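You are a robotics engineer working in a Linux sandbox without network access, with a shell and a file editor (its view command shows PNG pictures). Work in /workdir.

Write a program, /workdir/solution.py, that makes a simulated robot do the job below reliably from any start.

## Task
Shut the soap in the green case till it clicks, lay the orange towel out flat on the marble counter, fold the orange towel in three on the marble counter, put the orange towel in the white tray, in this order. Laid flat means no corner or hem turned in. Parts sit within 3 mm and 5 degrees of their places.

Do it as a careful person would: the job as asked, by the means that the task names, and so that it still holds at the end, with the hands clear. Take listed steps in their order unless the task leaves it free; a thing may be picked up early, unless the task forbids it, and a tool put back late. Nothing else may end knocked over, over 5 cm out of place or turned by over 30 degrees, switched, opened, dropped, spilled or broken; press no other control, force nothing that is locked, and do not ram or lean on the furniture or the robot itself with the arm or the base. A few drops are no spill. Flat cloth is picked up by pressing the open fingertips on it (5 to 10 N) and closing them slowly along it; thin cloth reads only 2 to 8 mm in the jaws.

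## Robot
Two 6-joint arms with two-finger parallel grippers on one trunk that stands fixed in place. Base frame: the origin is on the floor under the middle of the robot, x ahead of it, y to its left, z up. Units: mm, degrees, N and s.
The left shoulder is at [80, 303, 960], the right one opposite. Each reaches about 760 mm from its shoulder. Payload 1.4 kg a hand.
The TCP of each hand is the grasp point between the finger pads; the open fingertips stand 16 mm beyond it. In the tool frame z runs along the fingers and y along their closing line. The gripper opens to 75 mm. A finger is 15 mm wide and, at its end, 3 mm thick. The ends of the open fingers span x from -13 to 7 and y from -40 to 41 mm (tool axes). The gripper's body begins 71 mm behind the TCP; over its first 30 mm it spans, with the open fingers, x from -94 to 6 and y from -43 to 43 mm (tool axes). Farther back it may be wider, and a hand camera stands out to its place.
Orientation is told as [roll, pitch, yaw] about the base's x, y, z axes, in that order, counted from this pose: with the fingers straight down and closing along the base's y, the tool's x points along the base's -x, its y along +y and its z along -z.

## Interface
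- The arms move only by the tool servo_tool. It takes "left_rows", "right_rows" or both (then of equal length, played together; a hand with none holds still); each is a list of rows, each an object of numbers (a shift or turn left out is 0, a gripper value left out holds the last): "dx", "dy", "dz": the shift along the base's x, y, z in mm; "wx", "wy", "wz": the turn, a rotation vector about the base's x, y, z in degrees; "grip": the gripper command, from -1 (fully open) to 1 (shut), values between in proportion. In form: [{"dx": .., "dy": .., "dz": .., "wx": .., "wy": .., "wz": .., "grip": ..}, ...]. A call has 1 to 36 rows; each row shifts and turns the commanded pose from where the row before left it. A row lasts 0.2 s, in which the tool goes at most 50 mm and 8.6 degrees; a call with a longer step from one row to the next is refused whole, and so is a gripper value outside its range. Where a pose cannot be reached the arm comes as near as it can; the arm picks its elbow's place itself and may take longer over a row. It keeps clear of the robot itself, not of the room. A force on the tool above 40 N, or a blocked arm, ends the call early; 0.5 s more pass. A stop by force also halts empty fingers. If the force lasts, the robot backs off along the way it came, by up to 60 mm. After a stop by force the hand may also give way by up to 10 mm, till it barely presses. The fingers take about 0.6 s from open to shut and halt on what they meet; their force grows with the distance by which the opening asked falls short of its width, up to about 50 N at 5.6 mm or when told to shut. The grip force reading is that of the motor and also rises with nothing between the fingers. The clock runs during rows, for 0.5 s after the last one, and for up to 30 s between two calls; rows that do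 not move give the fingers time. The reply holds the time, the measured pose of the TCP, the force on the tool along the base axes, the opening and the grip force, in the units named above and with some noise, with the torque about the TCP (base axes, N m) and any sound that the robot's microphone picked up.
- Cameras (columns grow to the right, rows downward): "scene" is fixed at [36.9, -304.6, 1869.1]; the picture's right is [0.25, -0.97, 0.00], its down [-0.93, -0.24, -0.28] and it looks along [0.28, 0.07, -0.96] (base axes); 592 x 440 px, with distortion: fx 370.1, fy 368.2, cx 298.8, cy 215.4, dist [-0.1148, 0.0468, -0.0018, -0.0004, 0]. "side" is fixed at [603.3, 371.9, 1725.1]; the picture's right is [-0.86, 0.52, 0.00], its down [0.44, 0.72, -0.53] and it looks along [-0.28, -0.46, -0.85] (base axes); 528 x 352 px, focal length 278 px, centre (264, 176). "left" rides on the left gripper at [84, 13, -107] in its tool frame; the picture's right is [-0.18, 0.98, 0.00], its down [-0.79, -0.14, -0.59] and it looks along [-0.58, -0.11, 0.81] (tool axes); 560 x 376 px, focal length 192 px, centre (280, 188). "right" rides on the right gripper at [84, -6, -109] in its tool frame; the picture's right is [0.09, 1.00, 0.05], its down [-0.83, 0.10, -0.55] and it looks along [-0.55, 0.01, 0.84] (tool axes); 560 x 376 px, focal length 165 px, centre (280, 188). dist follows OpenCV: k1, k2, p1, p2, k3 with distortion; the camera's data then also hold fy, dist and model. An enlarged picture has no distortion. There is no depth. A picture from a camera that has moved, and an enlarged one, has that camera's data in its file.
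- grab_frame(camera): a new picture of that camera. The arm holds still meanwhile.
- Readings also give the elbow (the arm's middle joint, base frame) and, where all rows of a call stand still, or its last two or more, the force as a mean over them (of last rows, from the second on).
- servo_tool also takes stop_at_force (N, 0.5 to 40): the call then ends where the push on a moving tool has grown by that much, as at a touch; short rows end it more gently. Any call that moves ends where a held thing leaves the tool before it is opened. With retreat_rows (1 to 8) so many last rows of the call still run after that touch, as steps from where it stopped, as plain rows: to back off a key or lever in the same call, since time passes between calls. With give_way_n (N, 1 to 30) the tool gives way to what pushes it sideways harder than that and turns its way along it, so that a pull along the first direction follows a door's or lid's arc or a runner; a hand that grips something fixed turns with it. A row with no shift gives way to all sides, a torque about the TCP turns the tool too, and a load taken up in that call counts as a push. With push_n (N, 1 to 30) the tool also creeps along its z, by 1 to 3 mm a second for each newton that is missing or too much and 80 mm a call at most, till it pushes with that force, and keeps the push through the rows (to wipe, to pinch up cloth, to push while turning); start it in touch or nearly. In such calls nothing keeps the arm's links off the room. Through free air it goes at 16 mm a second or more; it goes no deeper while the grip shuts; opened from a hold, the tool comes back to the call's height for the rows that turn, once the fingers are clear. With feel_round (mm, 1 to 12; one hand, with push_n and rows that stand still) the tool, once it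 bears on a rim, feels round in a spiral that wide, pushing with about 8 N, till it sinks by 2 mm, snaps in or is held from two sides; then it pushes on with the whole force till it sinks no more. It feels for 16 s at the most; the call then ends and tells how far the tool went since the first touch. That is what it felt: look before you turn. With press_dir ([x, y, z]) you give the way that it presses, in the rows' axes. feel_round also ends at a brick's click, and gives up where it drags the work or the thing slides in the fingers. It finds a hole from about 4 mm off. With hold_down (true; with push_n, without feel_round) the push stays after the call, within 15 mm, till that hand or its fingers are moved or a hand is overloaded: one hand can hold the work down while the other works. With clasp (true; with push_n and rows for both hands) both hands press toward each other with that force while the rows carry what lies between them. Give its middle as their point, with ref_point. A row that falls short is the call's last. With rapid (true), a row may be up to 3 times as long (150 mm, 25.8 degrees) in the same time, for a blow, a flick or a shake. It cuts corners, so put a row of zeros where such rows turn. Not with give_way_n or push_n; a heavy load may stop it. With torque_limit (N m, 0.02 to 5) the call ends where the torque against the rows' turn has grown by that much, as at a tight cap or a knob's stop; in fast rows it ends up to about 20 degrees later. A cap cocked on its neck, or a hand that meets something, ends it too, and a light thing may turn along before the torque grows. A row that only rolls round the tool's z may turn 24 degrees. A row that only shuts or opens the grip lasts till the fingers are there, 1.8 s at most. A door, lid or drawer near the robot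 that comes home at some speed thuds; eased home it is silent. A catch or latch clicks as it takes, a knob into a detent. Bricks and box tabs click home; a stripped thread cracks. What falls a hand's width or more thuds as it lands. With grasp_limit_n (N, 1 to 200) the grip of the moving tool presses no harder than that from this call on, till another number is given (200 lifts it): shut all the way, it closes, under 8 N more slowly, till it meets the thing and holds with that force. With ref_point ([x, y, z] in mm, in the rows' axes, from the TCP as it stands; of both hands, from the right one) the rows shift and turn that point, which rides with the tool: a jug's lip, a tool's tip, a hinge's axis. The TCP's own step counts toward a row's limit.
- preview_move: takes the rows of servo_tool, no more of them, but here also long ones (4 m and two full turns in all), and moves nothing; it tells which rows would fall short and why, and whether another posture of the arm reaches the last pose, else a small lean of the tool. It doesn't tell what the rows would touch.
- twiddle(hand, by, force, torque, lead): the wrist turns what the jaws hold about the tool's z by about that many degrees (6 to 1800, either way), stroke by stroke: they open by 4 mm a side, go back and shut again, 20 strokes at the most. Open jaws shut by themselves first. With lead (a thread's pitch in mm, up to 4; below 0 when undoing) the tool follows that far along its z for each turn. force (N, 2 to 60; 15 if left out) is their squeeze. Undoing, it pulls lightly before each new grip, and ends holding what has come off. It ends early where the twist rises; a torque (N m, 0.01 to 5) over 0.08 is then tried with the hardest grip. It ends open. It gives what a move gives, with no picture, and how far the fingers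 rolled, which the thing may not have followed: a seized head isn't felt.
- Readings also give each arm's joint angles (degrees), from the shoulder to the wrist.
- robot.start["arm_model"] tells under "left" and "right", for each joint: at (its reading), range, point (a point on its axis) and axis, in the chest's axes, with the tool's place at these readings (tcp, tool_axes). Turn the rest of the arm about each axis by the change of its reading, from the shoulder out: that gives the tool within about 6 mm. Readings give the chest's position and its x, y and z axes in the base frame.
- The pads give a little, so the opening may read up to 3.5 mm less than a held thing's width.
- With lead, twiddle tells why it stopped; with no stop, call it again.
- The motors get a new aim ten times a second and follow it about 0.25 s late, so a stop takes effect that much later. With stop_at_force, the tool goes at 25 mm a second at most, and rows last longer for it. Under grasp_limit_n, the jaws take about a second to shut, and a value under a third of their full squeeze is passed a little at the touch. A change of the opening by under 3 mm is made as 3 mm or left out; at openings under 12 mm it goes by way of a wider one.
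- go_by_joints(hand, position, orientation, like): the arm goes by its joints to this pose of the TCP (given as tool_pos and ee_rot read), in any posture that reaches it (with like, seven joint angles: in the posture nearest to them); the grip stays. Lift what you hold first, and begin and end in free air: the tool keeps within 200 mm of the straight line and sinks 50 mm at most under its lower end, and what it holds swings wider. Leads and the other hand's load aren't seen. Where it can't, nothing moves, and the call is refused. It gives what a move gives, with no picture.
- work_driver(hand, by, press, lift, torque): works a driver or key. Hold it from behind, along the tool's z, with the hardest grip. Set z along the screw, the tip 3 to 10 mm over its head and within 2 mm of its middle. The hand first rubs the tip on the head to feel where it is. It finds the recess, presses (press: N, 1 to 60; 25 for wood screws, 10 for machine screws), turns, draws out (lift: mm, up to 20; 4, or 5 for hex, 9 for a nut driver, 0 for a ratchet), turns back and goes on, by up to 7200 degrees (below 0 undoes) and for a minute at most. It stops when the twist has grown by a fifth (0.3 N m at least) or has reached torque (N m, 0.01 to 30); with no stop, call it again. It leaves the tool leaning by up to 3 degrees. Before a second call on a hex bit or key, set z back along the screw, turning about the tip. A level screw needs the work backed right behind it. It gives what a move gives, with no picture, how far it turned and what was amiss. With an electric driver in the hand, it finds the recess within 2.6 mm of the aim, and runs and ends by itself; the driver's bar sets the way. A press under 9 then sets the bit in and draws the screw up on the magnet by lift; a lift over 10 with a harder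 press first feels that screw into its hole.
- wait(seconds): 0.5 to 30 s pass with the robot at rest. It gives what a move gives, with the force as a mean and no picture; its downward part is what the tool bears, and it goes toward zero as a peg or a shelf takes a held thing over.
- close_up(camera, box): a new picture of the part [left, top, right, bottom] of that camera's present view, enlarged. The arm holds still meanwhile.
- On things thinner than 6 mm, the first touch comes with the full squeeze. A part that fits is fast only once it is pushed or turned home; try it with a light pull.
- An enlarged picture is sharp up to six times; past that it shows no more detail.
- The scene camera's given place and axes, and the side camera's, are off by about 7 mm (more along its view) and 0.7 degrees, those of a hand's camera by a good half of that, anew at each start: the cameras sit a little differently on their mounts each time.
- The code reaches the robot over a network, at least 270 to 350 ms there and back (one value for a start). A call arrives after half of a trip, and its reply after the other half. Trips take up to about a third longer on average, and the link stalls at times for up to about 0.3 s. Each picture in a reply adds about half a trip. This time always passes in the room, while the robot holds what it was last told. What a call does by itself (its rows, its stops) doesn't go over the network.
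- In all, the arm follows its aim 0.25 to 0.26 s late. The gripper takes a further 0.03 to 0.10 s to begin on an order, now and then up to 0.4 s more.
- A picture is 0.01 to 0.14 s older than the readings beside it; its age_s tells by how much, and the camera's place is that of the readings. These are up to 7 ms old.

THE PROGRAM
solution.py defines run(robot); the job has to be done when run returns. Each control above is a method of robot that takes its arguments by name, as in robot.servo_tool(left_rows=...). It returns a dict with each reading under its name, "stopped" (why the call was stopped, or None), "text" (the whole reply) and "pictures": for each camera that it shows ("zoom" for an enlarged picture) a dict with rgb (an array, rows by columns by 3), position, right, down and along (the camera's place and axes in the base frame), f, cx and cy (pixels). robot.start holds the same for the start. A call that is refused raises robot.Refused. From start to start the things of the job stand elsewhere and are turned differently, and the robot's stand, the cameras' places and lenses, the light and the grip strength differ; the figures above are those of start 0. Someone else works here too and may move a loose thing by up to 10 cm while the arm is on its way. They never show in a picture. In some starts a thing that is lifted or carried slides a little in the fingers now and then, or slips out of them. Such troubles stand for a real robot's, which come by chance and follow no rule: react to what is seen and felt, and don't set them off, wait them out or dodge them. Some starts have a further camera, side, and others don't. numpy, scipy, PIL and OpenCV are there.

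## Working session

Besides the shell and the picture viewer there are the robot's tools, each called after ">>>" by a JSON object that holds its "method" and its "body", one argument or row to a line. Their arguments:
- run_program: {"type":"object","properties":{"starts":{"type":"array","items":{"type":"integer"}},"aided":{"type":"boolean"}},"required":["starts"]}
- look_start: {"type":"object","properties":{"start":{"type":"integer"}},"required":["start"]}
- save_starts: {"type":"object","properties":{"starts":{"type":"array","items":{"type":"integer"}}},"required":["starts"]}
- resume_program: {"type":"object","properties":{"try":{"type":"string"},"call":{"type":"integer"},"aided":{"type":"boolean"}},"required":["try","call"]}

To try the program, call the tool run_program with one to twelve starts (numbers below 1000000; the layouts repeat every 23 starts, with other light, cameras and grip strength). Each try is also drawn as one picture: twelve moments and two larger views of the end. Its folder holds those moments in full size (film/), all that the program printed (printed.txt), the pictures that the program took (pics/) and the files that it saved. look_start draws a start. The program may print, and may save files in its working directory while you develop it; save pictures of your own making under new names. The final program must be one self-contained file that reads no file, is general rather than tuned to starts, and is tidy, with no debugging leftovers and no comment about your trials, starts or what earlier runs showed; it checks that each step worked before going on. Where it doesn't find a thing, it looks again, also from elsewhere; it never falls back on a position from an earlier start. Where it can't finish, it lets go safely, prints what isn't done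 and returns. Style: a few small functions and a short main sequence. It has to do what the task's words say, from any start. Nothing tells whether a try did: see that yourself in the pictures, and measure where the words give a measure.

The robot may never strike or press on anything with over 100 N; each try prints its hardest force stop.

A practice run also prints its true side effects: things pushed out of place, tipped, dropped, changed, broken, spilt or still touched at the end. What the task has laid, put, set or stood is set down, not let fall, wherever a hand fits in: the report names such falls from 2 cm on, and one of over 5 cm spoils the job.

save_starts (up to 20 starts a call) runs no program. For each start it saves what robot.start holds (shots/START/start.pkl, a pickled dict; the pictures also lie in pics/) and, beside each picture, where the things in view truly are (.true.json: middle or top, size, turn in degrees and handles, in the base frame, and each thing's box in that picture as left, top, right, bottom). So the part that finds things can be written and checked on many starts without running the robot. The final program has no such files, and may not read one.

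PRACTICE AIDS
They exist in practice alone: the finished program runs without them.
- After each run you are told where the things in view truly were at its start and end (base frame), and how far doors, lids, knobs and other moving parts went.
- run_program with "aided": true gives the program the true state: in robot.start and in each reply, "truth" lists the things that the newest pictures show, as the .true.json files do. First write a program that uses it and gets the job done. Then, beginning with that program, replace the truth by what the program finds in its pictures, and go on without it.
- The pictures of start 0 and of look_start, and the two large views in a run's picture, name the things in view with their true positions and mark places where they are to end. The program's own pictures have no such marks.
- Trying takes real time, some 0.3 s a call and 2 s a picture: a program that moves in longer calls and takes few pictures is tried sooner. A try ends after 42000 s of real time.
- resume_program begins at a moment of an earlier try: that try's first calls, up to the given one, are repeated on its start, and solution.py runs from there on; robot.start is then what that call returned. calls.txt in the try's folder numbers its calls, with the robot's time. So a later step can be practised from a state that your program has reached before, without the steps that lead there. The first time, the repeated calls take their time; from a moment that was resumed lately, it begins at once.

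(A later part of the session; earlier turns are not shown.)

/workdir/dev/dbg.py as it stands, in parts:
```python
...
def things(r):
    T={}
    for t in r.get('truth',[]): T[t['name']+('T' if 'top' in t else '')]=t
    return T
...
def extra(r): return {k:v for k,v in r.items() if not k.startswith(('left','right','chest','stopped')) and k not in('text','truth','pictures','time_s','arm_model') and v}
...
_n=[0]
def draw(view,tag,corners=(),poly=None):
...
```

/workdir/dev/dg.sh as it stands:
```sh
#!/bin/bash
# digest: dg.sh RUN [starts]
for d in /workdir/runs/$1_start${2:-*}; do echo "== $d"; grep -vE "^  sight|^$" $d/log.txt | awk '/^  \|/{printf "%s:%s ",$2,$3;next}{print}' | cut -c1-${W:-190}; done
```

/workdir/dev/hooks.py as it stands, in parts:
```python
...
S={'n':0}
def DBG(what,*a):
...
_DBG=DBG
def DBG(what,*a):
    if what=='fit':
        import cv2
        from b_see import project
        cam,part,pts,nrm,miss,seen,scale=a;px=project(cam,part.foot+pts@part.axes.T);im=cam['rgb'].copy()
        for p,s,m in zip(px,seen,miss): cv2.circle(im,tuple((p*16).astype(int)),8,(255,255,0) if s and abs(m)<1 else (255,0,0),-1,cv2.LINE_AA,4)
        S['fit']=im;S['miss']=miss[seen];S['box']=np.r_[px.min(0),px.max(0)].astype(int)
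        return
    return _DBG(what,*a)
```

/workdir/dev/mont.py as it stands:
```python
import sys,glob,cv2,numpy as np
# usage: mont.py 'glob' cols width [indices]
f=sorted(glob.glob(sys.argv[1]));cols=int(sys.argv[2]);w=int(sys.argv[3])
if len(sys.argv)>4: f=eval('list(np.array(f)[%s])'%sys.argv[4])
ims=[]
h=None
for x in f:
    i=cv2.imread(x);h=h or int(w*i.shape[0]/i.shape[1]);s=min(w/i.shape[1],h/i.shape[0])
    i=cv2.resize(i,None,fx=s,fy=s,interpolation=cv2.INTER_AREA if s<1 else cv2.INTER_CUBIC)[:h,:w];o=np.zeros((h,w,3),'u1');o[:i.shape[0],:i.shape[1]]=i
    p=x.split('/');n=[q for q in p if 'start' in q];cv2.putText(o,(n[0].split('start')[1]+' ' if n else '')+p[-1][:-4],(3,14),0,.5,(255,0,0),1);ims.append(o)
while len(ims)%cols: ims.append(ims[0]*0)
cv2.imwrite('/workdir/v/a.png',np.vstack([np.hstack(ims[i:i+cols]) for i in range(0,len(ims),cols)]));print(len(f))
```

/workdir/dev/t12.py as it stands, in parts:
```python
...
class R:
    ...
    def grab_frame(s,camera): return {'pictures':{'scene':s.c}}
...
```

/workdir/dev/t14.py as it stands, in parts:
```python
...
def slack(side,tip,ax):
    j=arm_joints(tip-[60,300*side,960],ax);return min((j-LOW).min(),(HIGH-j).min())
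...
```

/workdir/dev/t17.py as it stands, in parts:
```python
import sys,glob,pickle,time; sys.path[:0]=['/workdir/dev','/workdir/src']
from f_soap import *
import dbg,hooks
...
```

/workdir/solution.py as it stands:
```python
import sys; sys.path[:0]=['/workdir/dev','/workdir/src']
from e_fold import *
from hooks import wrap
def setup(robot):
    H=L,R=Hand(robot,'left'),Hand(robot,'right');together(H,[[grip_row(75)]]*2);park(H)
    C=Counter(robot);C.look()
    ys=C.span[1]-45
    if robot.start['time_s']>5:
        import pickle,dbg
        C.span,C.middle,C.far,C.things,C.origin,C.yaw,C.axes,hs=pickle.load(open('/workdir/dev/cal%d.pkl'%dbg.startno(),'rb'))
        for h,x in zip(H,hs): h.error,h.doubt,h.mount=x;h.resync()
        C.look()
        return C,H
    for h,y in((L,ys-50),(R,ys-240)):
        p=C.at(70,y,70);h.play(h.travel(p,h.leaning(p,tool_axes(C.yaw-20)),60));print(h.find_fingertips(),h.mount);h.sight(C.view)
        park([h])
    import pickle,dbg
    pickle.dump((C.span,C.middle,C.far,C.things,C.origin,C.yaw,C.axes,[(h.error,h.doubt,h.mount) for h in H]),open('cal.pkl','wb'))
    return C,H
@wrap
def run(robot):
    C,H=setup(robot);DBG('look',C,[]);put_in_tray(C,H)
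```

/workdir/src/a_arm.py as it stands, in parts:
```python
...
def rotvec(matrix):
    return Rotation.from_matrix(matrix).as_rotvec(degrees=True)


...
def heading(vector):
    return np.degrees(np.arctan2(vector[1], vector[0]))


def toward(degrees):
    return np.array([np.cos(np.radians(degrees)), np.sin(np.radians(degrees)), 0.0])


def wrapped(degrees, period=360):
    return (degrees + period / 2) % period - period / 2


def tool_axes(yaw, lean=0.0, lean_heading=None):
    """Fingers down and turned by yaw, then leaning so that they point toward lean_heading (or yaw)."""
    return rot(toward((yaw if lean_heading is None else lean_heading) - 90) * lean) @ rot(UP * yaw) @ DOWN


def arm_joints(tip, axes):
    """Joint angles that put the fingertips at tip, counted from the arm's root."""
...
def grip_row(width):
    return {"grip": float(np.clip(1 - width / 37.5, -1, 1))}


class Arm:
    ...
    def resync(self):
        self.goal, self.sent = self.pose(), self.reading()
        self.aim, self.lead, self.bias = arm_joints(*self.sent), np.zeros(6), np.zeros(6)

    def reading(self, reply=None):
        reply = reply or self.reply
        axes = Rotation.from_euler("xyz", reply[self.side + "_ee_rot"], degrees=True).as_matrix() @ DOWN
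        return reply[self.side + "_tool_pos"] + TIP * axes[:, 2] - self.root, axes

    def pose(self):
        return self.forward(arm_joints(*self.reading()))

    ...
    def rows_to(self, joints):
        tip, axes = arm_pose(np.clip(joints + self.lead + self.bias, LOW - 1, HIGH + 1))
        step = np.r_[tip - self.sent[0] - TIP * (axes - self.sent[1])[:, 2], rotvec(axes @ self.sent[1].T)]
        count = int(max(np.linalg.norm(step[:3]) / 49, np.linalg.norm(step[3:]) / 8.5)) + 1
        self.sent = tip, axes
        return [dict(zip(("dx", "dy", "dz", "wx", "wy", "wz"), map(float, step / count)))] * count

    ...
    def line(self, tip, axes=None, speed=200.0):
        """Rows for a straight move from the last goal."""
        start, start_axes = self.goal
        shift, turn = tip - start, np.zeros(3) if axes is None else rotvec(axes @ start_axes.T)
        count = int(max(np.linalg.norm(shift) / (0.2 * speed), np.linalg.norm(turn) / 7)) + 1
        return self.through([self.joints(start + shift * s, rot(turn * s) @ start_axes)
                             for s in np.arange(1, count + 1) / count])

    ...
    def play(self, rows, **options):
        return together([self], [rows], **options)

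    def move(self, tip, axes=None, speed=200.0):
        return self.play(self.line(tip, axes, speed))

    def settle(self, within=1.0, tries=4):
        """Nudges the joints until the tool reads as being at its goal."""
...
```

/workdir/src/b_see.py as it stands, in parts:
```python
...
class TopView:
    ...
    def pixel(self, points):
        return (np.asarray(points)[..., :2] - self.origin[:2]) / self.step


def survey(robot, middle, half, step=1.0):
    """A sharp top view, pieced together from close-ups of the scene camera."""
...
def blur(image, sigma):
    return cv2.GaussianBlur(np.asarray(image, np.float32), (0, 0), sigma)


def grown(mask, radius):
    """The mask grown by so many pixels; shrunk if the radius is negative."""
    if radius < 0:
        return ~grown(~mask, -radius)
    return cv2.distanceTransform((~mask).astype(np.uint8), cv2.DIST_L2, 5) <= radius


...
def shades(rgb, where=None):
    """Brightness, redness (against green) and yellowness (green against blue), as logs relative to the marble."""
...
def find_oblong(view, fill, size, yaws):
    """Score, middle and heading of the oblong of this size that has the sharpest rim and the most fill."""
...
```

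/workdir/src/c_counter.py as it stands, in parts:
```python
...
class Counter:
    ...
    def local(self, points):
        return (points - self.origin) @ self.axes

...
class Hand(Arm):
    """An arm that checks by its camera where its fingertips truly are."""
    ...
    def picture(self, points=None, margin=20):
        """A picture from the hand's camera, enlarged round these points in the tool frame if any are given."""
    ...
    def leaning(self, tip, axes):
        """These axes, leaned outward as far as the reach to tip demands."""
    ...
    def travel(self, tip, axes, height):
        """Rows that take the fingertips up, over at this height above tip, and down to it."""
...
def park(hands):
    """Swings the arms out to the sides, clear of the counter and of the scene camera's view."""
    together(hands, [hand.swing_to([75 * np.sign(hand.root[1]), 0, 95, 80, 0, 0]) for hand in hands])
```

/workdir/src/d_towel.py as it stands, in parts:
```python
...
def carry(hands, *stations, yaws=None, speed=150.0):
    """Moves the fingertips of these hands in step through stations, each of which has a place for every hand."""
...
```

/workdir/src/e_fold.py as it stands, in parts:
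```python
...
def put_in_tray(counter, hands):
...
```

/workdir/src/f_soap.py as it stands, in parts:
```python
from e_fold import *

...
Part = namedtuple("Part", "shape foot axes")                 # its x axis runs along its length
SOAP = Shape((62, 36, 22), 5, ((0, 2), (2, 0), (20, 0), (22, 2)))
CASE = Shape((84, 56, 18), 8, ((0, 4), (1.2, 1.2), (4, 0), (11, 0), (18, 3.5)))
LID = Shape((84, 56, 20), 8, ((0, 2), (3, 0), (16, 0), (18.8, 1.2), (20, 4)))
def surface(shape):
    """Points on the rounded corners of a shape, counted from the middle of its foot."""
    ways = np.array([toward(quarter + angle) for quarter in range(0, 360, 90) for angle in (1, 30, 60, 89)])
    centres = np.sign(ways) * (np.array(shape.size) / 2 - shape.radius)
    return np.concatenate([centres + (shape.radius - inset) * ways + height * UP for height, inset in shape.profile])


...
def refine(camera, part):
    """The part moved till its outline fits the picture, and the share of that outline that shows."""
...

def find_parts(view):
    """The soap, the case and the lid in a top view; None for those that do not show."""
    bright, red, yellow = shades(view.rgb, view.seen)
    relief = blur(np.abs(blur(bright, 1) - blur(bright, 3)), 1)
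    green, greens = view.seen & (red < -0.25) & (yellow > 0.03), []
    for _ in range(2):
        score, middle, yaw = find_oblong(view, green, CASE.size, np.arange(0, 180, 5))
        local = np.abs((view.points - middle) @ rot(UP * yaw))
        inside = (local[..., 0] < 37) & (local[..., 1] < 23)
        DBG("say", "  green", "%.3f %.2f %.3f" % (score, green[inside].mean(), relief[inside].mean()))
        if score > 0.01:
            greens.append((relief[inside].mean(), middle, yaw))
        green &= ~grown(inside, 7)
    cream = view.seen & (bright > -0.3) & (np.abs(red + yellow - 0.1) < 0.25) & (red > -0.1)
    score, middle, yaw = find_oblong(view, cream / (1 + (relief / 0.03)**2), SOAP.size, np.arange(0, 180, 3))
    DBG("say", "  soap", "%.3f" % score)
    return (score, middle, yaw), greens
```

View /workdir/v/a.png

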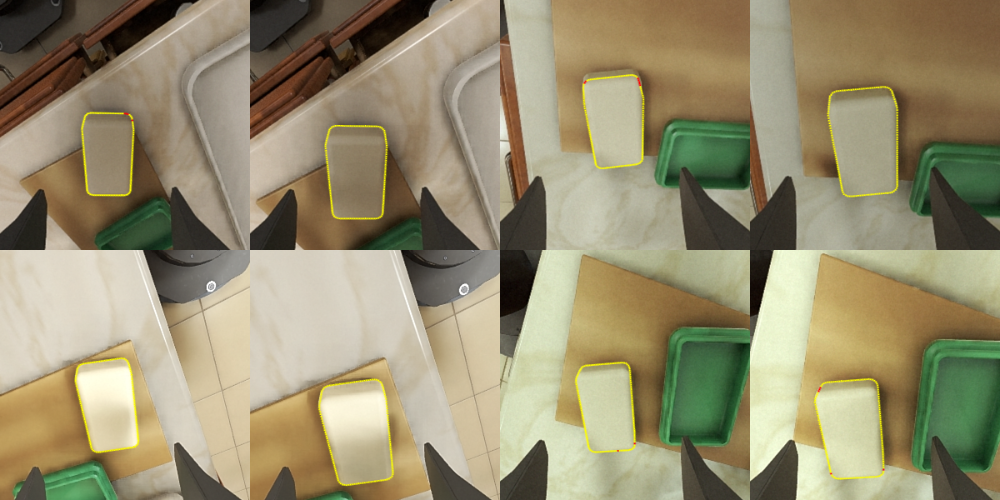

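```bash
cd /workdir && python - <<'E'
s=open('src/f_soap.py').read()
b=s.index('def find_parts')
s=s[:b]+'''def find_parts(counter):
    """The soap, the case and the lid as the scene camera shows them; None for those that it does not."""
    view = survey(counter.robot, counter.at(190, counter.span[1] + 50, 25), 220)
    bright, red, yellow = shades(view.rgb, view.seen)
    relief = blur(np.abs(blur(bright, 1) - blur(bright, 3)), 1)
    green, parts = view.seen & (red < -0.15) & (yellow > -0.05), {}
    cream = (counter.local(view.points)[..., 0] > 0) & (bright > -0.3) & (np.abs(red + yellow - 0.1) < 0.25) & (red > -0.1)
    for shape in (SOAP, LID, LID):
        fill = cream / (1 + (relief / 0.03)**2) if shape is SOAP else green
        score, middle, yaw = find_oblong(view, fill, shape.size, np.arange(0, 180, 4))
        inside = np.all(np.abs((view.points - middle) @ rot(UP * yaw)) < [37, 23, 1], -1)
        DBG("say", "  part", "%.3f %.2f %.3f" % (score, green[inside].mean(), relief[inside].mean()))
        if shape is LID:
            green, shape = green & ~grown(inside, 7), CASE if relief[inside].mean() > 0.018 else LID
        if score > 0.015:
            parts.setdefault(shape, Part(shape, middle - 20 * UP, rot(UP * yaw)))
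    DBG("parts", counter, view, parts)
    return parts.get(SOAP), parts.get(CASE), parts.get(LID)


def turned(part, degrees):
    return part._replace(axes=part.axes @ rot(UP * degrees))


def levelled(part):
    return part._replace(axes=rot(UP * heading(part.axes[:, 0])))


def seated(shape, case):
    """The soap or the lid as it is to be let go on this case."""
    return Part(shape, case.foot + case.axes[:, 2] * (5 if shape is SOAP else 14), case.axes)


def reach_for(hand, part, hold):
    """The pose in which the hand has this hold on the part, and how far both must tilt outward for the reach."""
    for tilt in (0, 3, 6, 9):
        axes = rot(toward(heading(part.foot - hand.root) - 90) * tilt) @ part.axes
        tip, axes = part.foot + axes @ hold[0], axes @ hold[1]
        if all(hand.slack(tip + rise * UP, axes) > 2 for rise in (-8, 40)):
            return tip, axes, tilt
    return tip, axes, np.inf


def plan_transfer(hands, part, place):
    """A hand and a hold with which it reaches both, and the two turned end for end to suit it; or None."""
    options = []
    for hand in hands:
        for lean in range(-15, 36, 5):
            hold = UP * (part.shape.size[2] - 12 + abs(lean) / 15), tool_axes(0, lean)
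            tilts, turns = zip(*[min((reach_for(hand, turned(end, turn), hold)[2], turn) for turn in (0, 180))
                                 for end in (part, place)])
            options.append((sum(tilts) + abs(lean - 10) / 10, hand, hold, turned(part, turns[0]), turned(place, turns[1])))
    best = min(options, key=lambda option: option[0])
    return best[1:] if best[0] < np.inf else None


def inspect(hand, part):
    """The part as the hand's camera shows it, or None if it is not about there."""
    tip, axes = hand.pose()
    found, share = refine(hand.picture((part.foot + surface(part.shape) @ part.axes.T - tip) @ axes, 25), part)
    DBG("inspect", hand, part, found, share)
    return found if share > 0.6 else None


def hover(hand, part, hold, height, back=0.0):
    """Brings the hand so far above its hold on the part, and so far back toward its root."""
    tip, axes, _ = reach_for(hand, part, hold)
    tip = tip + height * UP - back * axes[:, 1] * np.sign(axes[:, 1] @ (tip - hand.root))
    far = np.linalg.norm(tip - hand.goal[0]) > 150
    hand.play(hand.travel(tip, hand.leaning(tip, axes), 70) if far else hand.line(tip, axes, 80))


def take(hand, part, hold):
    """Grips the part across its width and lifts it; tells whether that worked."""
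    width = part.shape.size[1]
    hand.play([grip_row(75)])
    hover(hand, part, hold, 50)
    part = inspect(hand, part)
    if part is None:
        return False
    hand.play([grip_row(width + 16)])
    for height in (20, 0):
        hover(hand, levelled(part), hold, height)
        hand.settle(1.5, 2)
    hand.play([grip_row(0)], grasp_limit_n=18)
    DBG("shut", hand)
    if abs(hand.width() - width) > 6:
        hand.play([grip_row(75)])
    hover(hand, levelled(part), hold, 55)
    return abs(hand.width() - width) < 6


def set_down(hand, shape, hold, case):
    """Lowers the part in the hand into or onto the case."""
    hover(hand, seated(shape, case), hold, 50, 85)
    tip, axes = hand.pose()
    case = inspect(hand, case)
    held = inspect(hand, Part(shape, tip - axes @ hold[1].T @ hold[0], axes @ hold[1].T))
    hold = (tip - held.foot) @ held.axes, held.axes.T @ axes
    case = DBG("offset", case, shape)
    hover(hand, seated(shape, case), hold, 45)
    for height in (20, 7):
        hover(hand, seated(shape, case), hold, height)
        hand.settle(0.6)
        DBG("true", hand, height)
    hover(hand, seated(shape, case), hold, 0 if shape is SOAP else -8)
    DBG("true", hand, "down")
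    hand.play([grip_row(shape.size[1] + (5 if shape is SOAP else 14))])
    hover(hand, seated(shape, case), hold, 45)
    DBG("true", hand, "free")
    return case


def press_shut(hand, case):
    top = case.foot + 34 * case.axes[:, 2]
    axes = hand.goal[1]
    hand.play([grip_row(25)] + hand.line(top + 15 * UP, axes, 80) + hand.line(top - 3 * UP, axes, 40))
    for force in (8, 18, 30):
        hand.play([{}] * 10, push_n=force, press_dir=[0, 0, -1])
        DBG("true", hand, force)
    hand.resync()
    hand.move(top + 60 * UP, axes)
    DBG("true", hand, "end")


def shut_soap(counter, hands):
    for index in (0, 2):
        park(hands)
        parts = find_parts(counter)
        hand, hold, part, place = plan_transfer(hands, parts[index], parts[1])
        DBG("say", hand.side, hold[0], rotvec(hold[1] @ DOWN))
        if take(hand, part, hold):
            case = set_down(hand, part.shape, hold, place)
        if index:
            press_shut(hand, case)
        carry([hand], [hand.goal[0] + 70 * UP])
    park(hands)
    find_parts(counter)
'''
open('src/f_soap.py','w').write(s)
s=open('dev/hooks.py').read()
s=s.replace("""        S['fit']=im;""","""        S['cam']=cam;S['fit']=im;""").replace("""    return _DBG(what,*a)""","""    if what=='parts':
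        C,v,parts=a;S['C']=C;T=dbg.things(S['robot'].grab_frame(camera='scene'));S['n']+=1
        import cv2;from f_soap import surface
        pickle.dump((v.rgb.astype('u1'),v.origin,C.origin,C.yaw,T),open('parts%02d.pkl'%S['n'],'wb'))
        import copy;v=copy.copy(v);v.rgb=v.rgb.copy()
        for p in parts.values(): cv2.polylines(v.rgb,[cv2.convexHull(v.pixel(p.foot+surface(p.shape)@p.axes.T).round().astype('i4'))],True,{22:(255,0,0),18:(0,0,255),20:(255,0,255)}[p.shape.size[2]],1)
        dbg.draw(v,'parts');return
    if what=='inspect':
        import cv2;from a_arm import rotvec
        h,p,q,sh=a;print('  inspect',{22:'soap',18:'case',20:'lid'}.get(p.shape.size[2]),q.foot-p.foot,rotvec(q.axes@p.axes.T),round(sh,2));dbg._n[0]+=1;cv2.imwrite('d%02d.png'%dbg._n[0],S['fit'][...,::-1])
        pickle.dump((S['cam'],h.pose(),p.shape.size,p.foot,p.axes),open('fit%02d.pkl'%dbg._n[0],'wb'));return
    if what=='offset': return a[0]._replace(foot=a[0].foot+a[0].axes@S.get('offset',[0,0,0])) if a[1].size[2]==20 else a[0]
    if what=='true':
        from a_arm import rot,UP,wrapped
        h=a[0];r=S['robot'].grab_frame(camera=h.side);T=dbg.things(r);c=T.get('green soap case') or S.get('case');S['case']=c
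        print('  ',a[1],'err',h.pose()[0]-h.goal[0],'F',h.reply[h.side+'_contact_force'],dbg.extra(h.reply) or '',end=' ')
        for n in('small soap cake','soap case lid'):
            t=T.get(n)
            if t and c and np.linalg.norm(np.subtract(t['centre'],c['centre'])[:2])<40: print(n[-4:],np.subtract(t['centre'],c['centre'])@rot(UP*(c['yaw']+90)),wrapped(t['yaw']-c['yaw'],180),t['tilt'],end=' ')
        print('case',c and (c['centre'],c['tilt']));return
    return _DBG(what,*a)""")
open('dev/hooks.py','w').write(s)
s=open('solution.py').read()
s=s.replace('from e_fold','from f_soap').replace("DBG('look',C,[]);put_in_tray(C,H)","shut_soap(C,H)")
open('solution.py','w').write(s)
E
```

```text
(no output)
```

>>> {"method": "run_program", "body": {
  "starts": [5],
  "aided": true
}}

```text
start 5: the program ran to its end; ended at 99 s after 54 calls; force stops 0; side effects: soap cake is still touched; soap case is still touched; picture: runs/036_start5/film.png
truly, at the start (base frame, mm): green soap case middle [463.0, 137.0, 782.0], turned 6.0 degrees; small soap cake middle [373.0, 161.0, 783.0], turned -124.0 degrees; soap case lid middle [558.0, 140.0, 782.0], turned -164.0 degrees; orange towel middle [446.0, -393.0, 785.0], its own corners [[384.0, -315.0, 769.0], [524.0, -375.0, 769.0], [597.0, -343.0, 774.0], [364.0, -482.0, 772.0]], 33% lying open; marble counter top [483.0, 144.0, 766.0], turned -92.0 degrees; white tray top [509.0, 324.0, 770.0], turned -4.0 degrees; white tray middle [509.0, 324.0, 779.0], turned -4.0 degrees; tablet counting tray middle [615.0, -221.0, 771.0], turned -46.0 degrees; soap board middle [478.0, 122.0, 769.0], turned -5.0 degrees; tablet middle [632.0, -267.0, 773.0], turned 44.0 degrees; tablet middle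 [660.0, -239.0, 773.0], turned 44.0 degrees; medicine cup middle [608.0, -392.0, 787.0], turned -2.0 degrees
truly, at the end (base frame, mm): green soap case middle [121.0, 531.0, 993.0], turned 167.0 degrees; small soap cake middle [121.0, 530.0, 999.0], turned -13.0 degrees; soap case lid middle [558.0, 140.0, 782.0], turned -164.0 degrees; orange towel middle [446.0, -393.0, 785.0], its own corners [[384.0, -315.0, 769.0], [524.0, -375.0, 769.0], [597.0, -343.0, 774.0], [364.0, -482.0, 772.0]], 33% lying open; marble counter top [483.0, 144.0, 766.0], turned -92.0 degrees; white tray top [509.0, 324.0, 770.0], turned -4.0 degrees; grey face flannel middle [442.0, -640.0, 772.0], its own corners [[544.0, -683.0, 769.0], [543.0, -682.0, 775.0], [345.0, -684.0, 775.0], [345.0, -688.0, 769.0]], 55% lying open
truly, parts that move: top hearing drawer slides from 0 (shut) to 380 (open) mm: 35.8 at the start, 35.8 to 35.8 on the way, 35.8 at the end; crusher lever turns from 0 (shut) to 80 (open) degrees: 80 at the start, 80 to 80 on the way, 80 at the end; thursday lid turns from 0 (shut) to 115 (open) degrees: -0 at the start, -0 to -0 on the way, -0 at the end; wednesday lid turns from 0 (shut) to 115 (open) degrees: -0 at the start, -0 to -0 on the way, -0 at the end; top tablet drawer slides from 0 (shut) to 380 (open) mm: 0 at the start, 0 to 0 on the way, 0 at the end
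None  AttributeError("'NoneType' object has no attribute '_replace'")
```

```bash
cd /workdir && dev/dg.sh 036 | head -30; python dev/mont.py 'runs/036_start5/d*.png' 5 300
```

```text
== /workdir/runs/036_start5
True [-4.1  1.7  1.5]
True [ 0.5 -0.8 -4.2]
  part 0.033 0.00 0.029
  part 0.055 1.00 0.051
  part 0.054 1.00 0.006
left [ 0.   0.  10.7] [  0. -10.   0.]
  inspect soap [ 2.  -0.9 -3.3] [0.6 1.7 1.3] 0.99
w 35.5
  inspect case [ 1.  -3.2 -2.5] [ 0.2  0.1 -1. ] 0.99
  inspect soap [-0.3  3.6  1.2] [1.4 0.2 0.2] 0.93
   20 err [ 1.9 -0.9  0.2] F [3.8, -2.2, -0.9]  cake [-0.2 -2.  26. ] -1.0 1 case ([463.0, 137.0, 782.0], 0)
   7 err [-2.1  0.8 -2.4] F [-8.9, 3.3, -1.6]  cake [ 2.  -0.2 11. ] 0.0 1 case ([462.0, 137.0, 782.0], 0)
   down err [-0.1  0.6  3. ] F [-2.1, 2.2, 6.7]  cake [ 3.  -0.3 12. ] 0.0 1 case ([464.0, 136.0, 781.0], 0)
   free err [-0.3  1.9 -6.3] F [9.8, -4.4, -2.8]  cake [ 2.  -0.2  7. ] 0.0 1 case ([463.0, 137.0, 815.0], 1)
  part 0.021 0.00 0.050
  part 0.054 1.00 0.005
  part 0.000 0.00 0.010
Traceback (most recent call last):
  File "/workdir/dev/hooks.py", line 29, in run
    try: fn(robot)
         ~~^^^^^^^
  File "solution.py", line 22, in run
    C,H=setup(robot);shut_soap(C,H)
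                     ~~~~~~~~~^^^^^
  File "/workdir/src/f_soap.py", line 189, in shut_soap
    hand, hold, part, place = plan_transfer(hands, parts[index], parts[1])
                              ~~~~~~~~~~~~~^^^^^^^^^^^^^^^^^^^^^^^^^^^^^^^
  File "/workdir/src/f_soap.py", line 109, in plan_transfer
    tilts, turns = zip(*[min((reach_for(hand, turned(end, turn), hold)[2], turn) for turn in (0, 180))
5
```

View /workdir/v/a.png

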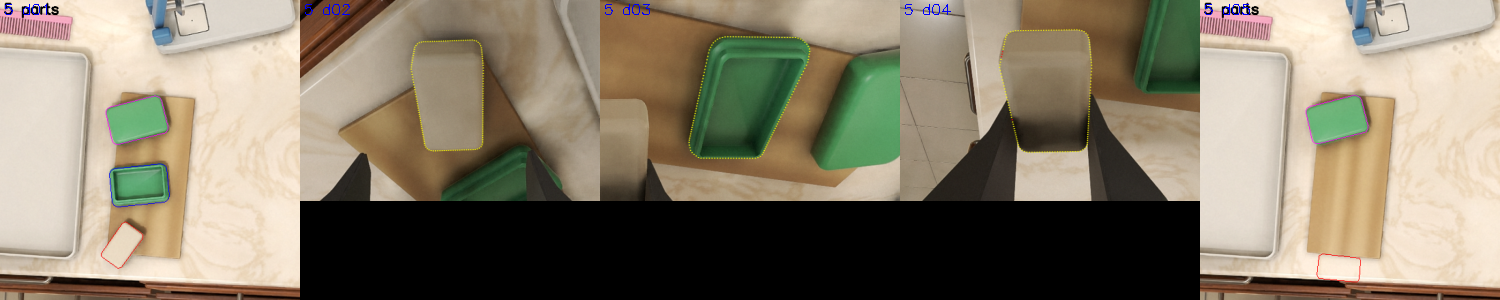

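```bash
cd /workdir && cp solution.py dev/harness.py && cat > solution.py <<'E'
import sys; sys.path[:0]=['/workdir/dev','/workdir/src']
from f_soap import *
from hooks import wrap
@wrap
def run(robot):
    np.set_printoptions(precision=2)
    h=Hand(robot,'left');rng=np.random.default_rng(0)
    def show(t): print(t,h.aim-arm_joints(*h.reading()),'cmd',h.lead+h.bias,(h.pose()[0]-h.goal[0]).round(1))
    def dither(n,hi,lo,hold):
        rows=[]
        for i,a in enumerate(np.linspace(hi,lo,n)):
            h.lead=FRICTION*a*(-1)**i;rows+=h.rows_to(h.aim)+[{}]*hold
        h.lead=0*h.lead;h.play(rows+h.rows_to(h.aim))
    for k in range(2):
        p=np.array([460.,140+k*150,860]);ax=tool_axes(-90,10);h.bias*=0
        h.move(p+[-80,0,30],ax);h.move(p+[0,0,30],ax,80);h.move(p,ax,80);show('moved')
        h.reply=robot.wait(seconds=3);show('3s')
        for i in range(4): h.settle(0.1,1);show('settle')
        h.bias*=0
        for hold,n in((0,24),(1,12)):
          for i in range(3):
            dither(n,2,0.6,hold);show('dither%d'%hold);h.bias+=h.aim-arm_joints(*h.reading())
        h.move(p-15*UP,ax,30);show('down15')
        dither(24,2,.6,0);show('dither')
E
```

```text
(no output)
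```

>>> {"method": "run_program", "body": {
  "starts": [5],
  "aided": true
}}

```text
start 5: the program ran to its end; ended at 115 s after 32 calls; force stops 0; side effects: none; picture: runs/037_start5/film.png
truly, at the start (base frame, mm): green soap case middle [463.0, 137.0, 782.0], turned 6.0 degrees; small soap cake middle [373.0, 161.0, 783.0], turned -124.0 degrees; soap case lid middle [558.0, 140.0, 782.0], turned -164.0 degrees; orange towel middle [446.0, -393.0, 785.0], its own corners [[384.0, -315.0, 769.0], [524.0, -375.0, 769.0], [597.0, -343.0, 774.0], [364.0, -482.0, 772.0]], 33% lying open; marble counter top [483.0, 144.0, 766.0], turned -92.0 degrees; white tray top [509.0, 324.0, 770.0], turned -4.0 degrees; white tray middle [509.0, 324.0, 779.0], turned -4.0 degrees; tablet counting tray middle [615.0, -221.0, 771.0], turned -46.0 degrees; soap board middle [478.0, 122.0, 769.0], turned -5.0 degrees; tablet middle [632.0, -267.0, 773.0], turned 44.0 degrees; tablet middle [660.0, -239.0, 773.0], turned 44.0 degrees; medicine cup middle [608.0, -392.0, 787.0], turned -2.0 degrees
truly, at the end (base frame, mm): green soap case middle [463.0, 137.0, 782.0], turned 6.0 degrees; small soap cake middle [373.0, 161.0, 783.0], turned -124.0 degrees; soap case lid middle [558.0, 140.0, 782.0], turned -164.0 degrees; orange towel middle [446.0, -393.0, 785.0], its own corners [[384.0, -315.0, 769.0], [524.0, -375.0, 769.0], [597.0, -343.0, 774.0], [364.0, -482.0, 772.0]], 33% lying open; marble counter top [483.0, 144.0, 766.0], turned -92.0 degrees; white tray top [509.0, 324.0, 770.0], turned -4.0 degrees; white tray middle [509.0, 324.0, 779.0], turned -4.0 degrees; soap board middle [478.0, 122.0, 769.0], turned -5.0 degrees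; comb middle [707.0, 325.0, 769.0], turned -96.0 degrees; top tablet drawer middle [523.0, 357.0, 584.0], slid to 0.0 (shut 0.0, open 380.0); crusher lever middle [698.0, 88.0, 911.0], turned to 80.0 degrees (shut 0.0, open 80.0); blue face flannel middle [671.0, 526.0, 772.0], its own corners [[638.0, 438.0, 769.0], [639.0, 440.0, 775.0], [632.0, 607.0, 775.0], [628.0, 607.0, 769.0]], 56% lying open; toothbrush middle [777.0, 375.0, 775.0], turned -99.0 degrees; tablet crusher middle [713.0, 16.0, 799.0], turned 12.0 degrees; right hearing aid middle [800.0, 136.0, 775.0], turned -120.0 degrees; hearing aid dish middle [811.0, 156.0, 773.0], turned -120.0 degrees
truly, parts that move: crusher lever turns from 0 (shut) to 80 (open) degrees: 80 at the start, 80 to 80 on the way, 80 at the end; top hearing drawer slides from 0 (shut) to 380 (open) mm: 35.8 at the start, 35.8 to 35.8 on the way, 35.8 at the end; top tablet drawer slides from 0 (shut) to 380 (open) mm: 0 at the start, 0 to 0 on the way, 0 at the end
None
```

```bash
cd /workdir && dev/dg.sh 037
```

```text
== /workdir/runs/037_start5
moved [-0.14  0.36 -0.7   0.24  0.04  0.05] cmd [ 0.28  0.8   0.6  -0.55 -0.5  -0.38] [-1.5  1.6 -0.5]
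3s [-0.1   0.17 -0.63  0.23 -0.01  0.04] cmd [ 0.28  0.8   0.6  -0.55 -0.5  -0.38] [-1.6  1.5 -1.5]
settle [ 0.14  0.19 -0.63  0.11  0.03  0.11] cmd [-0.25  0.94 -0.67  0.51 -0.51 -0.37] [-2.7 -0.1 -1.4]
settle [-0.11  0.    0.14 -0.13 -0.01 -0.09] cmd [ 0.24  1.09 -1.29  0.71 -0.5   0.35] [0.4 0.7 0.6]
settle [ 0.13 -0.12  0.14  0.04  0.08 -0.13] cmd [-0.25  1.09 -0.17 -0.32 -0.5   0.32] [ 0.1 -1.4 -0.3]
settle [-0.12 -0.1   0.15  0.13  0.14 -0.1 ] cmd [ 0.24 -0.38  0.06 -0.31 -0.48 -0.33] [ 1.2 -0.  -0. ]
dither0 [-0.12 -0.08 -0.23  0.08 -0.01  0.05] cmd [ 0.  0. -0.  0.  0. -0.] [-0.6  1.2 -1.6]
dither0 [ 0.18 -0.12  0.33 -0.27  0.13  0.03] cmd [-0.12 -0.08 -0.23  0.08 -0.01  0.05] [-0.3 -1.8  0.5]
dither0 [-0.15  0.09 -0.47  0.59 -0.09 -0.18] cmd [ 0.06 -0.2   0.1  -0.19  0.12  0.08] [ 0.7  1.2 -1.4]
dither1 [ 0.12  0.06  0.17 -0.3   0.14  0.09] cmd [-0.09 -0.1  -0.38  0.4   0.03 -0.1 ] [-0.7 -1.1  1.1]
dither1 [ 0.11 -0.02  0.26 -0.21 -0.13  0.08] cmd [ 0.03 -0.04 -0.2   0.11  0.17 -0.01] [ 0.3 -0.6  1. ]
dither1 [-0.13 -0.31  0.    0.19  0.16 -0.15] cmd [ 0.14 -0.06  0.06 -0.1   0.04  0.08] [ 0.4  0.3 -2.3]
down15 [-0.    0.2   0.14 -0.27  0.08 -0.21] cmd [ 0.01  0.43  0.66 -0.46  0.2  -0.07] [-0.3 -0.2  2. ]
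dither [ 0.16  0.32 -0.33 -0.08 -0.18  0.06] cmd [ 0.01 -0.37  0.06  0.09  0.2  -0.07] [-1.6  0.1  0.9]
moved [-0.16 -0.14 -0.08  0.09  0.01  0.18] cmd [ 0.28  0.8   0.6  -0.55 -0.5  -0.38] [-0.1  1.1 -1.3]
3s [-0.16 -0.13 -0.06  0.07  0.01  0.18] cmd [ 0.28  0.8   0.6  -0.55 -0.5  -0.38] [-0.1  1.1 -1.2]
settle [ 0.13  0.   -0.16  0.16 -0.   -0.03] cmd [-0.27 -0.68  0.58 -0.53 -0.5   0.36] [-0.2 -0.9 -0.7]
settle [-0.07  0.01 -0.03 -0.16 -0.09 -0.09] cmd [ 0.21 -0.68 -0.55  0.51 -0.5   0.35] [-0.9  0.8 -0.1]
settle [-0.07 -0.05  0.27  0.09 -0.02 -0.09] cmd [ 0.19 -0.68 -0.57 -0.42 -0.57  0.32] [1.8 0.4 0.8]
settle [-0.02 -0.07 -0.05  0.44 -0.02 -0.13] cmd [ 0.17 -0.71  0.47 -0.39 -0.58  0.3 ] [ 1.5  0.1 -0.7]
dither0 [ 0.07 -0.18 -0.44  0.23  0.12 -0.  ] cmd [-0. -0. -0.  0. -0. -0.] [-1.8 -0.8 -3.1]
dither0 [-0.05  0.23  0.12  0.11 -0.02  0.16] cmd [ 0.07 -0.18 -0.44  0.23  0.12 -0.  ] [1.7 0.3 2. ]
dither0 [-0.09 -0.07 -0.03 -0.21 -0.08  0.04] cmd [ 0.03  0.05 -0.32  0.34  0.1   0.16] [-1.2  0.9 -0.6]
dither1 [ 0.11 -0.07 -0.22  0.1   0.11  0.02] cmd [-0.06 -0.02 -0.35  0.13  0.01  0.2 ] [-1.  -1.1 -1.5]
dither1 [-0.31  0.09  0.3  -0.08  0.08 -0.05] cmd [ 0.05 -0.09 -0.57  0.23  0.13  0.22] [1.5 1.8 1.8]
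dither1 [ 0.17 -0.07  0.43 -0.09 -0.21  0.08] cmd [-0.25 -0.   -0.27  0.15  0.21  0.17] [ 2.  -0.6  1.4]
down15 [ 0.21  0.13 -0.57  0.26 -0.19 -0.18] cmd [-0.08  0.73  0.76 -0.49 -0.01  0.25] [-2.1 -0.7 -1.5]
dither [ 0.11 -0.07 -0.57  0.26  0.12 -0.04] cmd [-0.08 -0.07  0.16  0.06 -0.01  0.25] [-2.4 -1.  -2.9]
```

```bash
cd /workdir && cp dev/harness.py solution.py && python - <<'E'
s=open('src/f_soap.py').read()
s=s.replace("(5 if shape is SOAP else 14)","(9 if shape is SOAP else 14)")
s=s.replace("(part.shape.size[2] - 12 + abs(lean) / 15)","((14 if part.shape is SOAP else 8) + abs(lean) / 15)")
s=s.replace("grip_row(shape.size[1] + (5 if shape is SOAP else 14))","grip_row(70)")
s=s.replace("hand.settle(0.6)","hand.settle(1.2)")
open('src/f_soap.py','w').write(s)
E
```

```text
(no output)
```

>>> {"method": "run_program", "body": {
  "starts": [5,11,20],
  "aided": true
}}

```text
start 5: the program ran to its end; ended at 98 s after 54 calls; force stops 0; side effects: soap case is still touched; picture: runs/038_start5/film.png
truly, at the start (base frame, mm): green soap case middle [463.0, 137.0, 782.0], turned 6.0 degrees; small soap cake middle [373.0, 161.0, 783.0], turned -124.0 degrees; soap case lid middle [558.0, 140.0, 782.0], turned -164.0 degrees; orange towel middle [446.0, -393.0, 785.0], its own corners [[384.0, -315.0, 769.0], [524.0, -375.0, 769.0], [597.0, -343.0, 774.0], [364.0, -482.0, 772.0]], 33% lying open; marble counter top [483.0, 144.0, 766.0], turned -92.0 degrees; white tray top [509.0, 324.0, 770.0], turned -4.0 degrees; white tray middle [509.0, 324.0, 779.0], turned -4.0 degrees; tablet counting tray middle [615.0, -221.0, 771.0], turned -46.0 degrees; soap board middle [478.0, 122.0, 769.0], turned -5.0 degrees; tablet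 middle [632.0, -267.0, 773.0], turned 44.0 degrees; tablet middle [660.0, -239.0, 773.0], turned 44.0 degrees; medicine cup middle [608.0, -392.0, 787.0], turned -2.0 degrees
truly, at the end (base frame, mm): green soap case middle [123.0, 532.0, 993.0], turned 167.0 degrees; small soap cake middle [123.0, 534.0, 999.0], turned -13.0 degrees; soap case lid middle [558.0, 140.0, 782.0], turned -164.0 degrees; orange towel middle [446.0, -393.0, 785.0], its own corners [[384.0, -315.0, 769.0], [524.0, -375.0, 769.0], [597.0, -343.0, 774.0], [364.0, -482.0, 772.0]], 33% lying open; marble counter top [483.0, 144.0, 766.0], turned -92.0 degrees; white tray top [509.0, 324.0, 770.0], turned -4.0 degrees; grey face flannel middle [442.0, -640.0, 772.0], its own corners [[544.0, -683.0, 769.0], [543.0, -682.0, 775.0], [345.0, -684.0, 775.0], [345.0, -688.0, 769.0]], 55% lying open
truly, parts that move: top hearing drawer slides from 0 (shut) to 380 (open) mm: 35.8 at the start, 35.8 to 35.8 on the way, 35.8 at the end; crusher lever turns from 0 (shut) to 80 (open) degrees: 80 at the start, 80 to 80 on the way, 80 at the end; thursday lid turns from 0 (shut) to 115 (open) degrees: -0 at the start, -0 to -0 on the way, -0 at the end; wednesday lid turns from 0 (shut) to 115 (open) degrees: -0 at the start, -0 to -0 on the way, -0 at the end; top tablet drawer slides from 0 (shut) to 380 (open) mm: 0 at the start, 0 to 0 on the way, 0 at the end
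None  AttributeError("'NoneType' object has no attribute '_replace'")

start 11: the program ran to its end; ended at 147 s after 86 calls; force stops 0; side effects: none; picture: runs/038_start11/film.png
truly, at the start (base frame, mm): green soap case middle [370.0, 134.0, 772.0], turned -100.0 degrees; small soap cake middle [291.0, 73.0, 773.0], turned -21.0 degrees; soap case lid middle [484.0, 92.0, 772.0], turned 112.0 degrees; orange towel middle [355.0, -433.0, 775.0], its own corners [[333.0, -338.0, 759.0], [433.0, -447.0, 759.0], [507.0, -483.0, 764.0], [218.0, -488.0, 762.0]], 35% lying open; marble counter top [395.0, 137.0, 757.0], turned -93.0 degrees; white tray top [432.0, 288.0, 760.0], turned -1.0 degrees; white tray middle [432.0, 288.0, 769.0], turned -1.0 degrees; tablet counting tray middle [520.0, -236.0, 761.0], turned -122.0 degrees; tablet middle [527.0, -187.0, 763.0], turned -32.0 degrees; medicine cup middle [518.0, -399.0, 777.0], turned -3.0 degrees; medicine cup middle [588.0, -402.0, 777.0], turned -3.0 degrees; blue face flannel middle [586.0, 519.0, 762.0], its own corners [[552.0, 431.0, 759.0], [553.0, 433.0, 765.0], [547.0, 600.0, 765.0], [543.0, 600.0, 759.0]], 56% lying open; wednesday lid middle [644.0, -244.0, 780.0], turned to -0.0 degrees (shut 0.0, open 115.0); thursday lid middle [643.0, -272.0, 780.0], turned to -0.0 degrees (shut 0.0, open 115.0); tuesday lid middle [645.0, -216.0, 780.0], turned to -0.0 degrees (shut 0.0, open 115.0); friday lid middle [641.0, -300.0, 780.0], turned to -0.0 degrees (shut 0.0, open 115.0)
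truly, at the end (base frame, mm): green soap case middle [371.0, 129.0, 772.0], turned -99.0 degrees; small soap cake middle [367.0, 133.0, 778.0], turned -99.0 degrees; soap case lid middle [487.0, 91.0, 772.0], turned 111.0 degrees; orange towel middle [355.0, -433.0, 775.0], its own corners [[333.0, -338.0, 759.0], [433.0, -447.0, 759.0], [507.0, -483.0, 764.0], [218.0, -488.0, 762.0]], 35% lying open; marble counter top [395.0, 137.0, 757.0], turned -93.0 degrees; white tray top [432.0, 288.0, 760.0], turned -1.0 degrees; grey face flannel middle [351.0, -646.0, 762.0], its own corners [[452.0, -690.0, 759.0], [451.0, -688.0, 765.0], [253.0, -689.0, 765.0], [253.0, -693.0, 759.0]], 55% lying open
truly, parts that move: wednesday lid turns from 0 (shut) to 115 (open) degrees: -0 at the start, -0 to -0 on the way, -0 at the end; thursday lid turns from 0 (shut) to 115 (open) degrees: -0 at the start, -0 to -0 on the way, -0 at the end; tuesday lid turns from 0 (shut) to 115 (open) degrees: -0 at the start, -0 to -0 on the way, -0 at the end; friday lid turns from 0 (shut) to 115 (open) degrees: -0 at the start, -0 to -0 on the way, -0 at the end; top hearing drawer slides from 0 (shut) to 380 (open) mm: 0 at the start, 0 to 0 on the way, 0 at the end; crusher lever turns from 0 (shut) to 80 (open) degrees: 80 at the start, 80 to 80 on the way, 80 at the end; sunday lid turns from 0 (shut) to 115 (open) degrees: -0 at the start, -0 to -0 on the way, -0 at the end; monday lid turns from 0 (shut) to 115 (open) degrees: -0 at the start, -0 to -0 on the way, -0 at the end
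None

start 20: the program ran to its end; ended at 165 s after 99 calls; force stops 0; side effects: none; picture: runs/038_start20/film.png
truly, at the start (base frame, mm): green soap case middle [362.0, 72.0, 779.0], turned 21.0 degrees; small soap cake middle [303.0, 35.0, 781.0], turned -153.0 degrees; soap case lid middle [483.0, 55.0, 780.0], turned 153.0 degrees; orange towel middle [336.0, -479.0, 781.0], its own corners [[319.0, -380.0, 767.0], [414.0, -496.0, 767.0], [489.0, -530.0, 767.0], [190.0, -522.0, 769.0]], 38% lying open; marble counter top [394.0, 114.0, 764.0], turned -94.0 degrees; white tray top [432.0, 292.0, 768.0], turned -4.0 degrees; white tray middle [432.0, 292.0, 776.0], turned -4.0 degrees; tablet counting tray middle [509.0, -254.0, 769.0], turned -93.0 degrees; medicine cup middle [500.0, -425.0, 784.0], turned -4.0 degrees; tuesday lid middle [633.0, -247.0, 787.0], turned to -0.0 degrees (shut 0.0, open 115.0); wednesday lid middle [631.0, -275.0, 787.0], turned to -0.0 degrees (shut 0.0, open 115.0); monday lid middle [635.0, -219.0, 787.0], turned to -0.0 degrees (shut 0.0, open 115.0); thursday lid middle [628.0, -303.0, 787.0], turned to -0.0 degrees (shut 0.0, open 115.0); sunday lid middle [637.0, -191.0, 787.0], turned to -0.0 degrees (shut 0.0, open 115.0); soap board middle [382.0, 72.0, 767.0], turned 6.0 degrees; friday lid middle [626.0, -331.0, 787.0], turned to -0.0 degrees (shut 0.0, open 115.0)
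truly, at the end (base frame, mm): green soap case middle [361.0, 73.0, 779.0], turned 23.0 degrees; small soap cake middle [362.0, 72.0, 785.0], turned -157.0 degrees; soap case lid middle [361.0, 73.0, 792.0], turned 23.0 degrees; orange towel middle [336.0, -479.0, 781.0], its own corners [[319.0, -380.0, 767.0], [414.0, -496.0, 767.0], [489.0, -530.0, 767.0], [190.0, -522.0, 769.0]], 38% lying open; marble counter top [394.0, 114.0, 764.0], turned -94.0 degrees; white tray top [432.0, 292.0, 768.0], turned -4.0 degrees; grey face flannel middle [325.0, -668.0, 769.0], its own corners [[425.0, -714.0, 767.0], [424.0, -713.0, 773.0], [226.0, -708.0, 773.0], [226.0, -711.0, 767.0]], 55% lying open; white tray middle [432.0, 292.0, 776.0], turned -4.0 degrees
truly, parts that move: tuesday lid turns from 0 (shut) to 115 (open) degrees: -0 at the start, -0 to -0 on the way, -0 at the end; wednesday lid turns from 0 (shut) to 115 (open) degrees: -0 at the start, -0 to -0 on the way, -0 at the end; monday lid turns from 0 (shut) to 115 (open) degrees: -0 at the start, -0 to -0 on the way, -0 at the end; thursday lid turns from 0 (shut) to 115 (open) degrees: -0 at the start, -0 to -0 on the way, -0 at the end; sunday lid turns from 0 (shut) to 115 (open) degrees: -0 at the start, -0 to -0 on the way, -0 at the end; friday lid turns from 0 (shut) to 115 (open) degrees: -0 at the start, -0 to -0 on the way, -0 at the end; top hearing drawer slides from 0 (shut) to 380 (open) mm: 0 at the start, 0 to 0 on the way, 0 at the end; crusher lever turns from 0 (shut) to 80 (open) degrees: 80 at the start, 80 to 80 on the way, 80 at the end
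None
```

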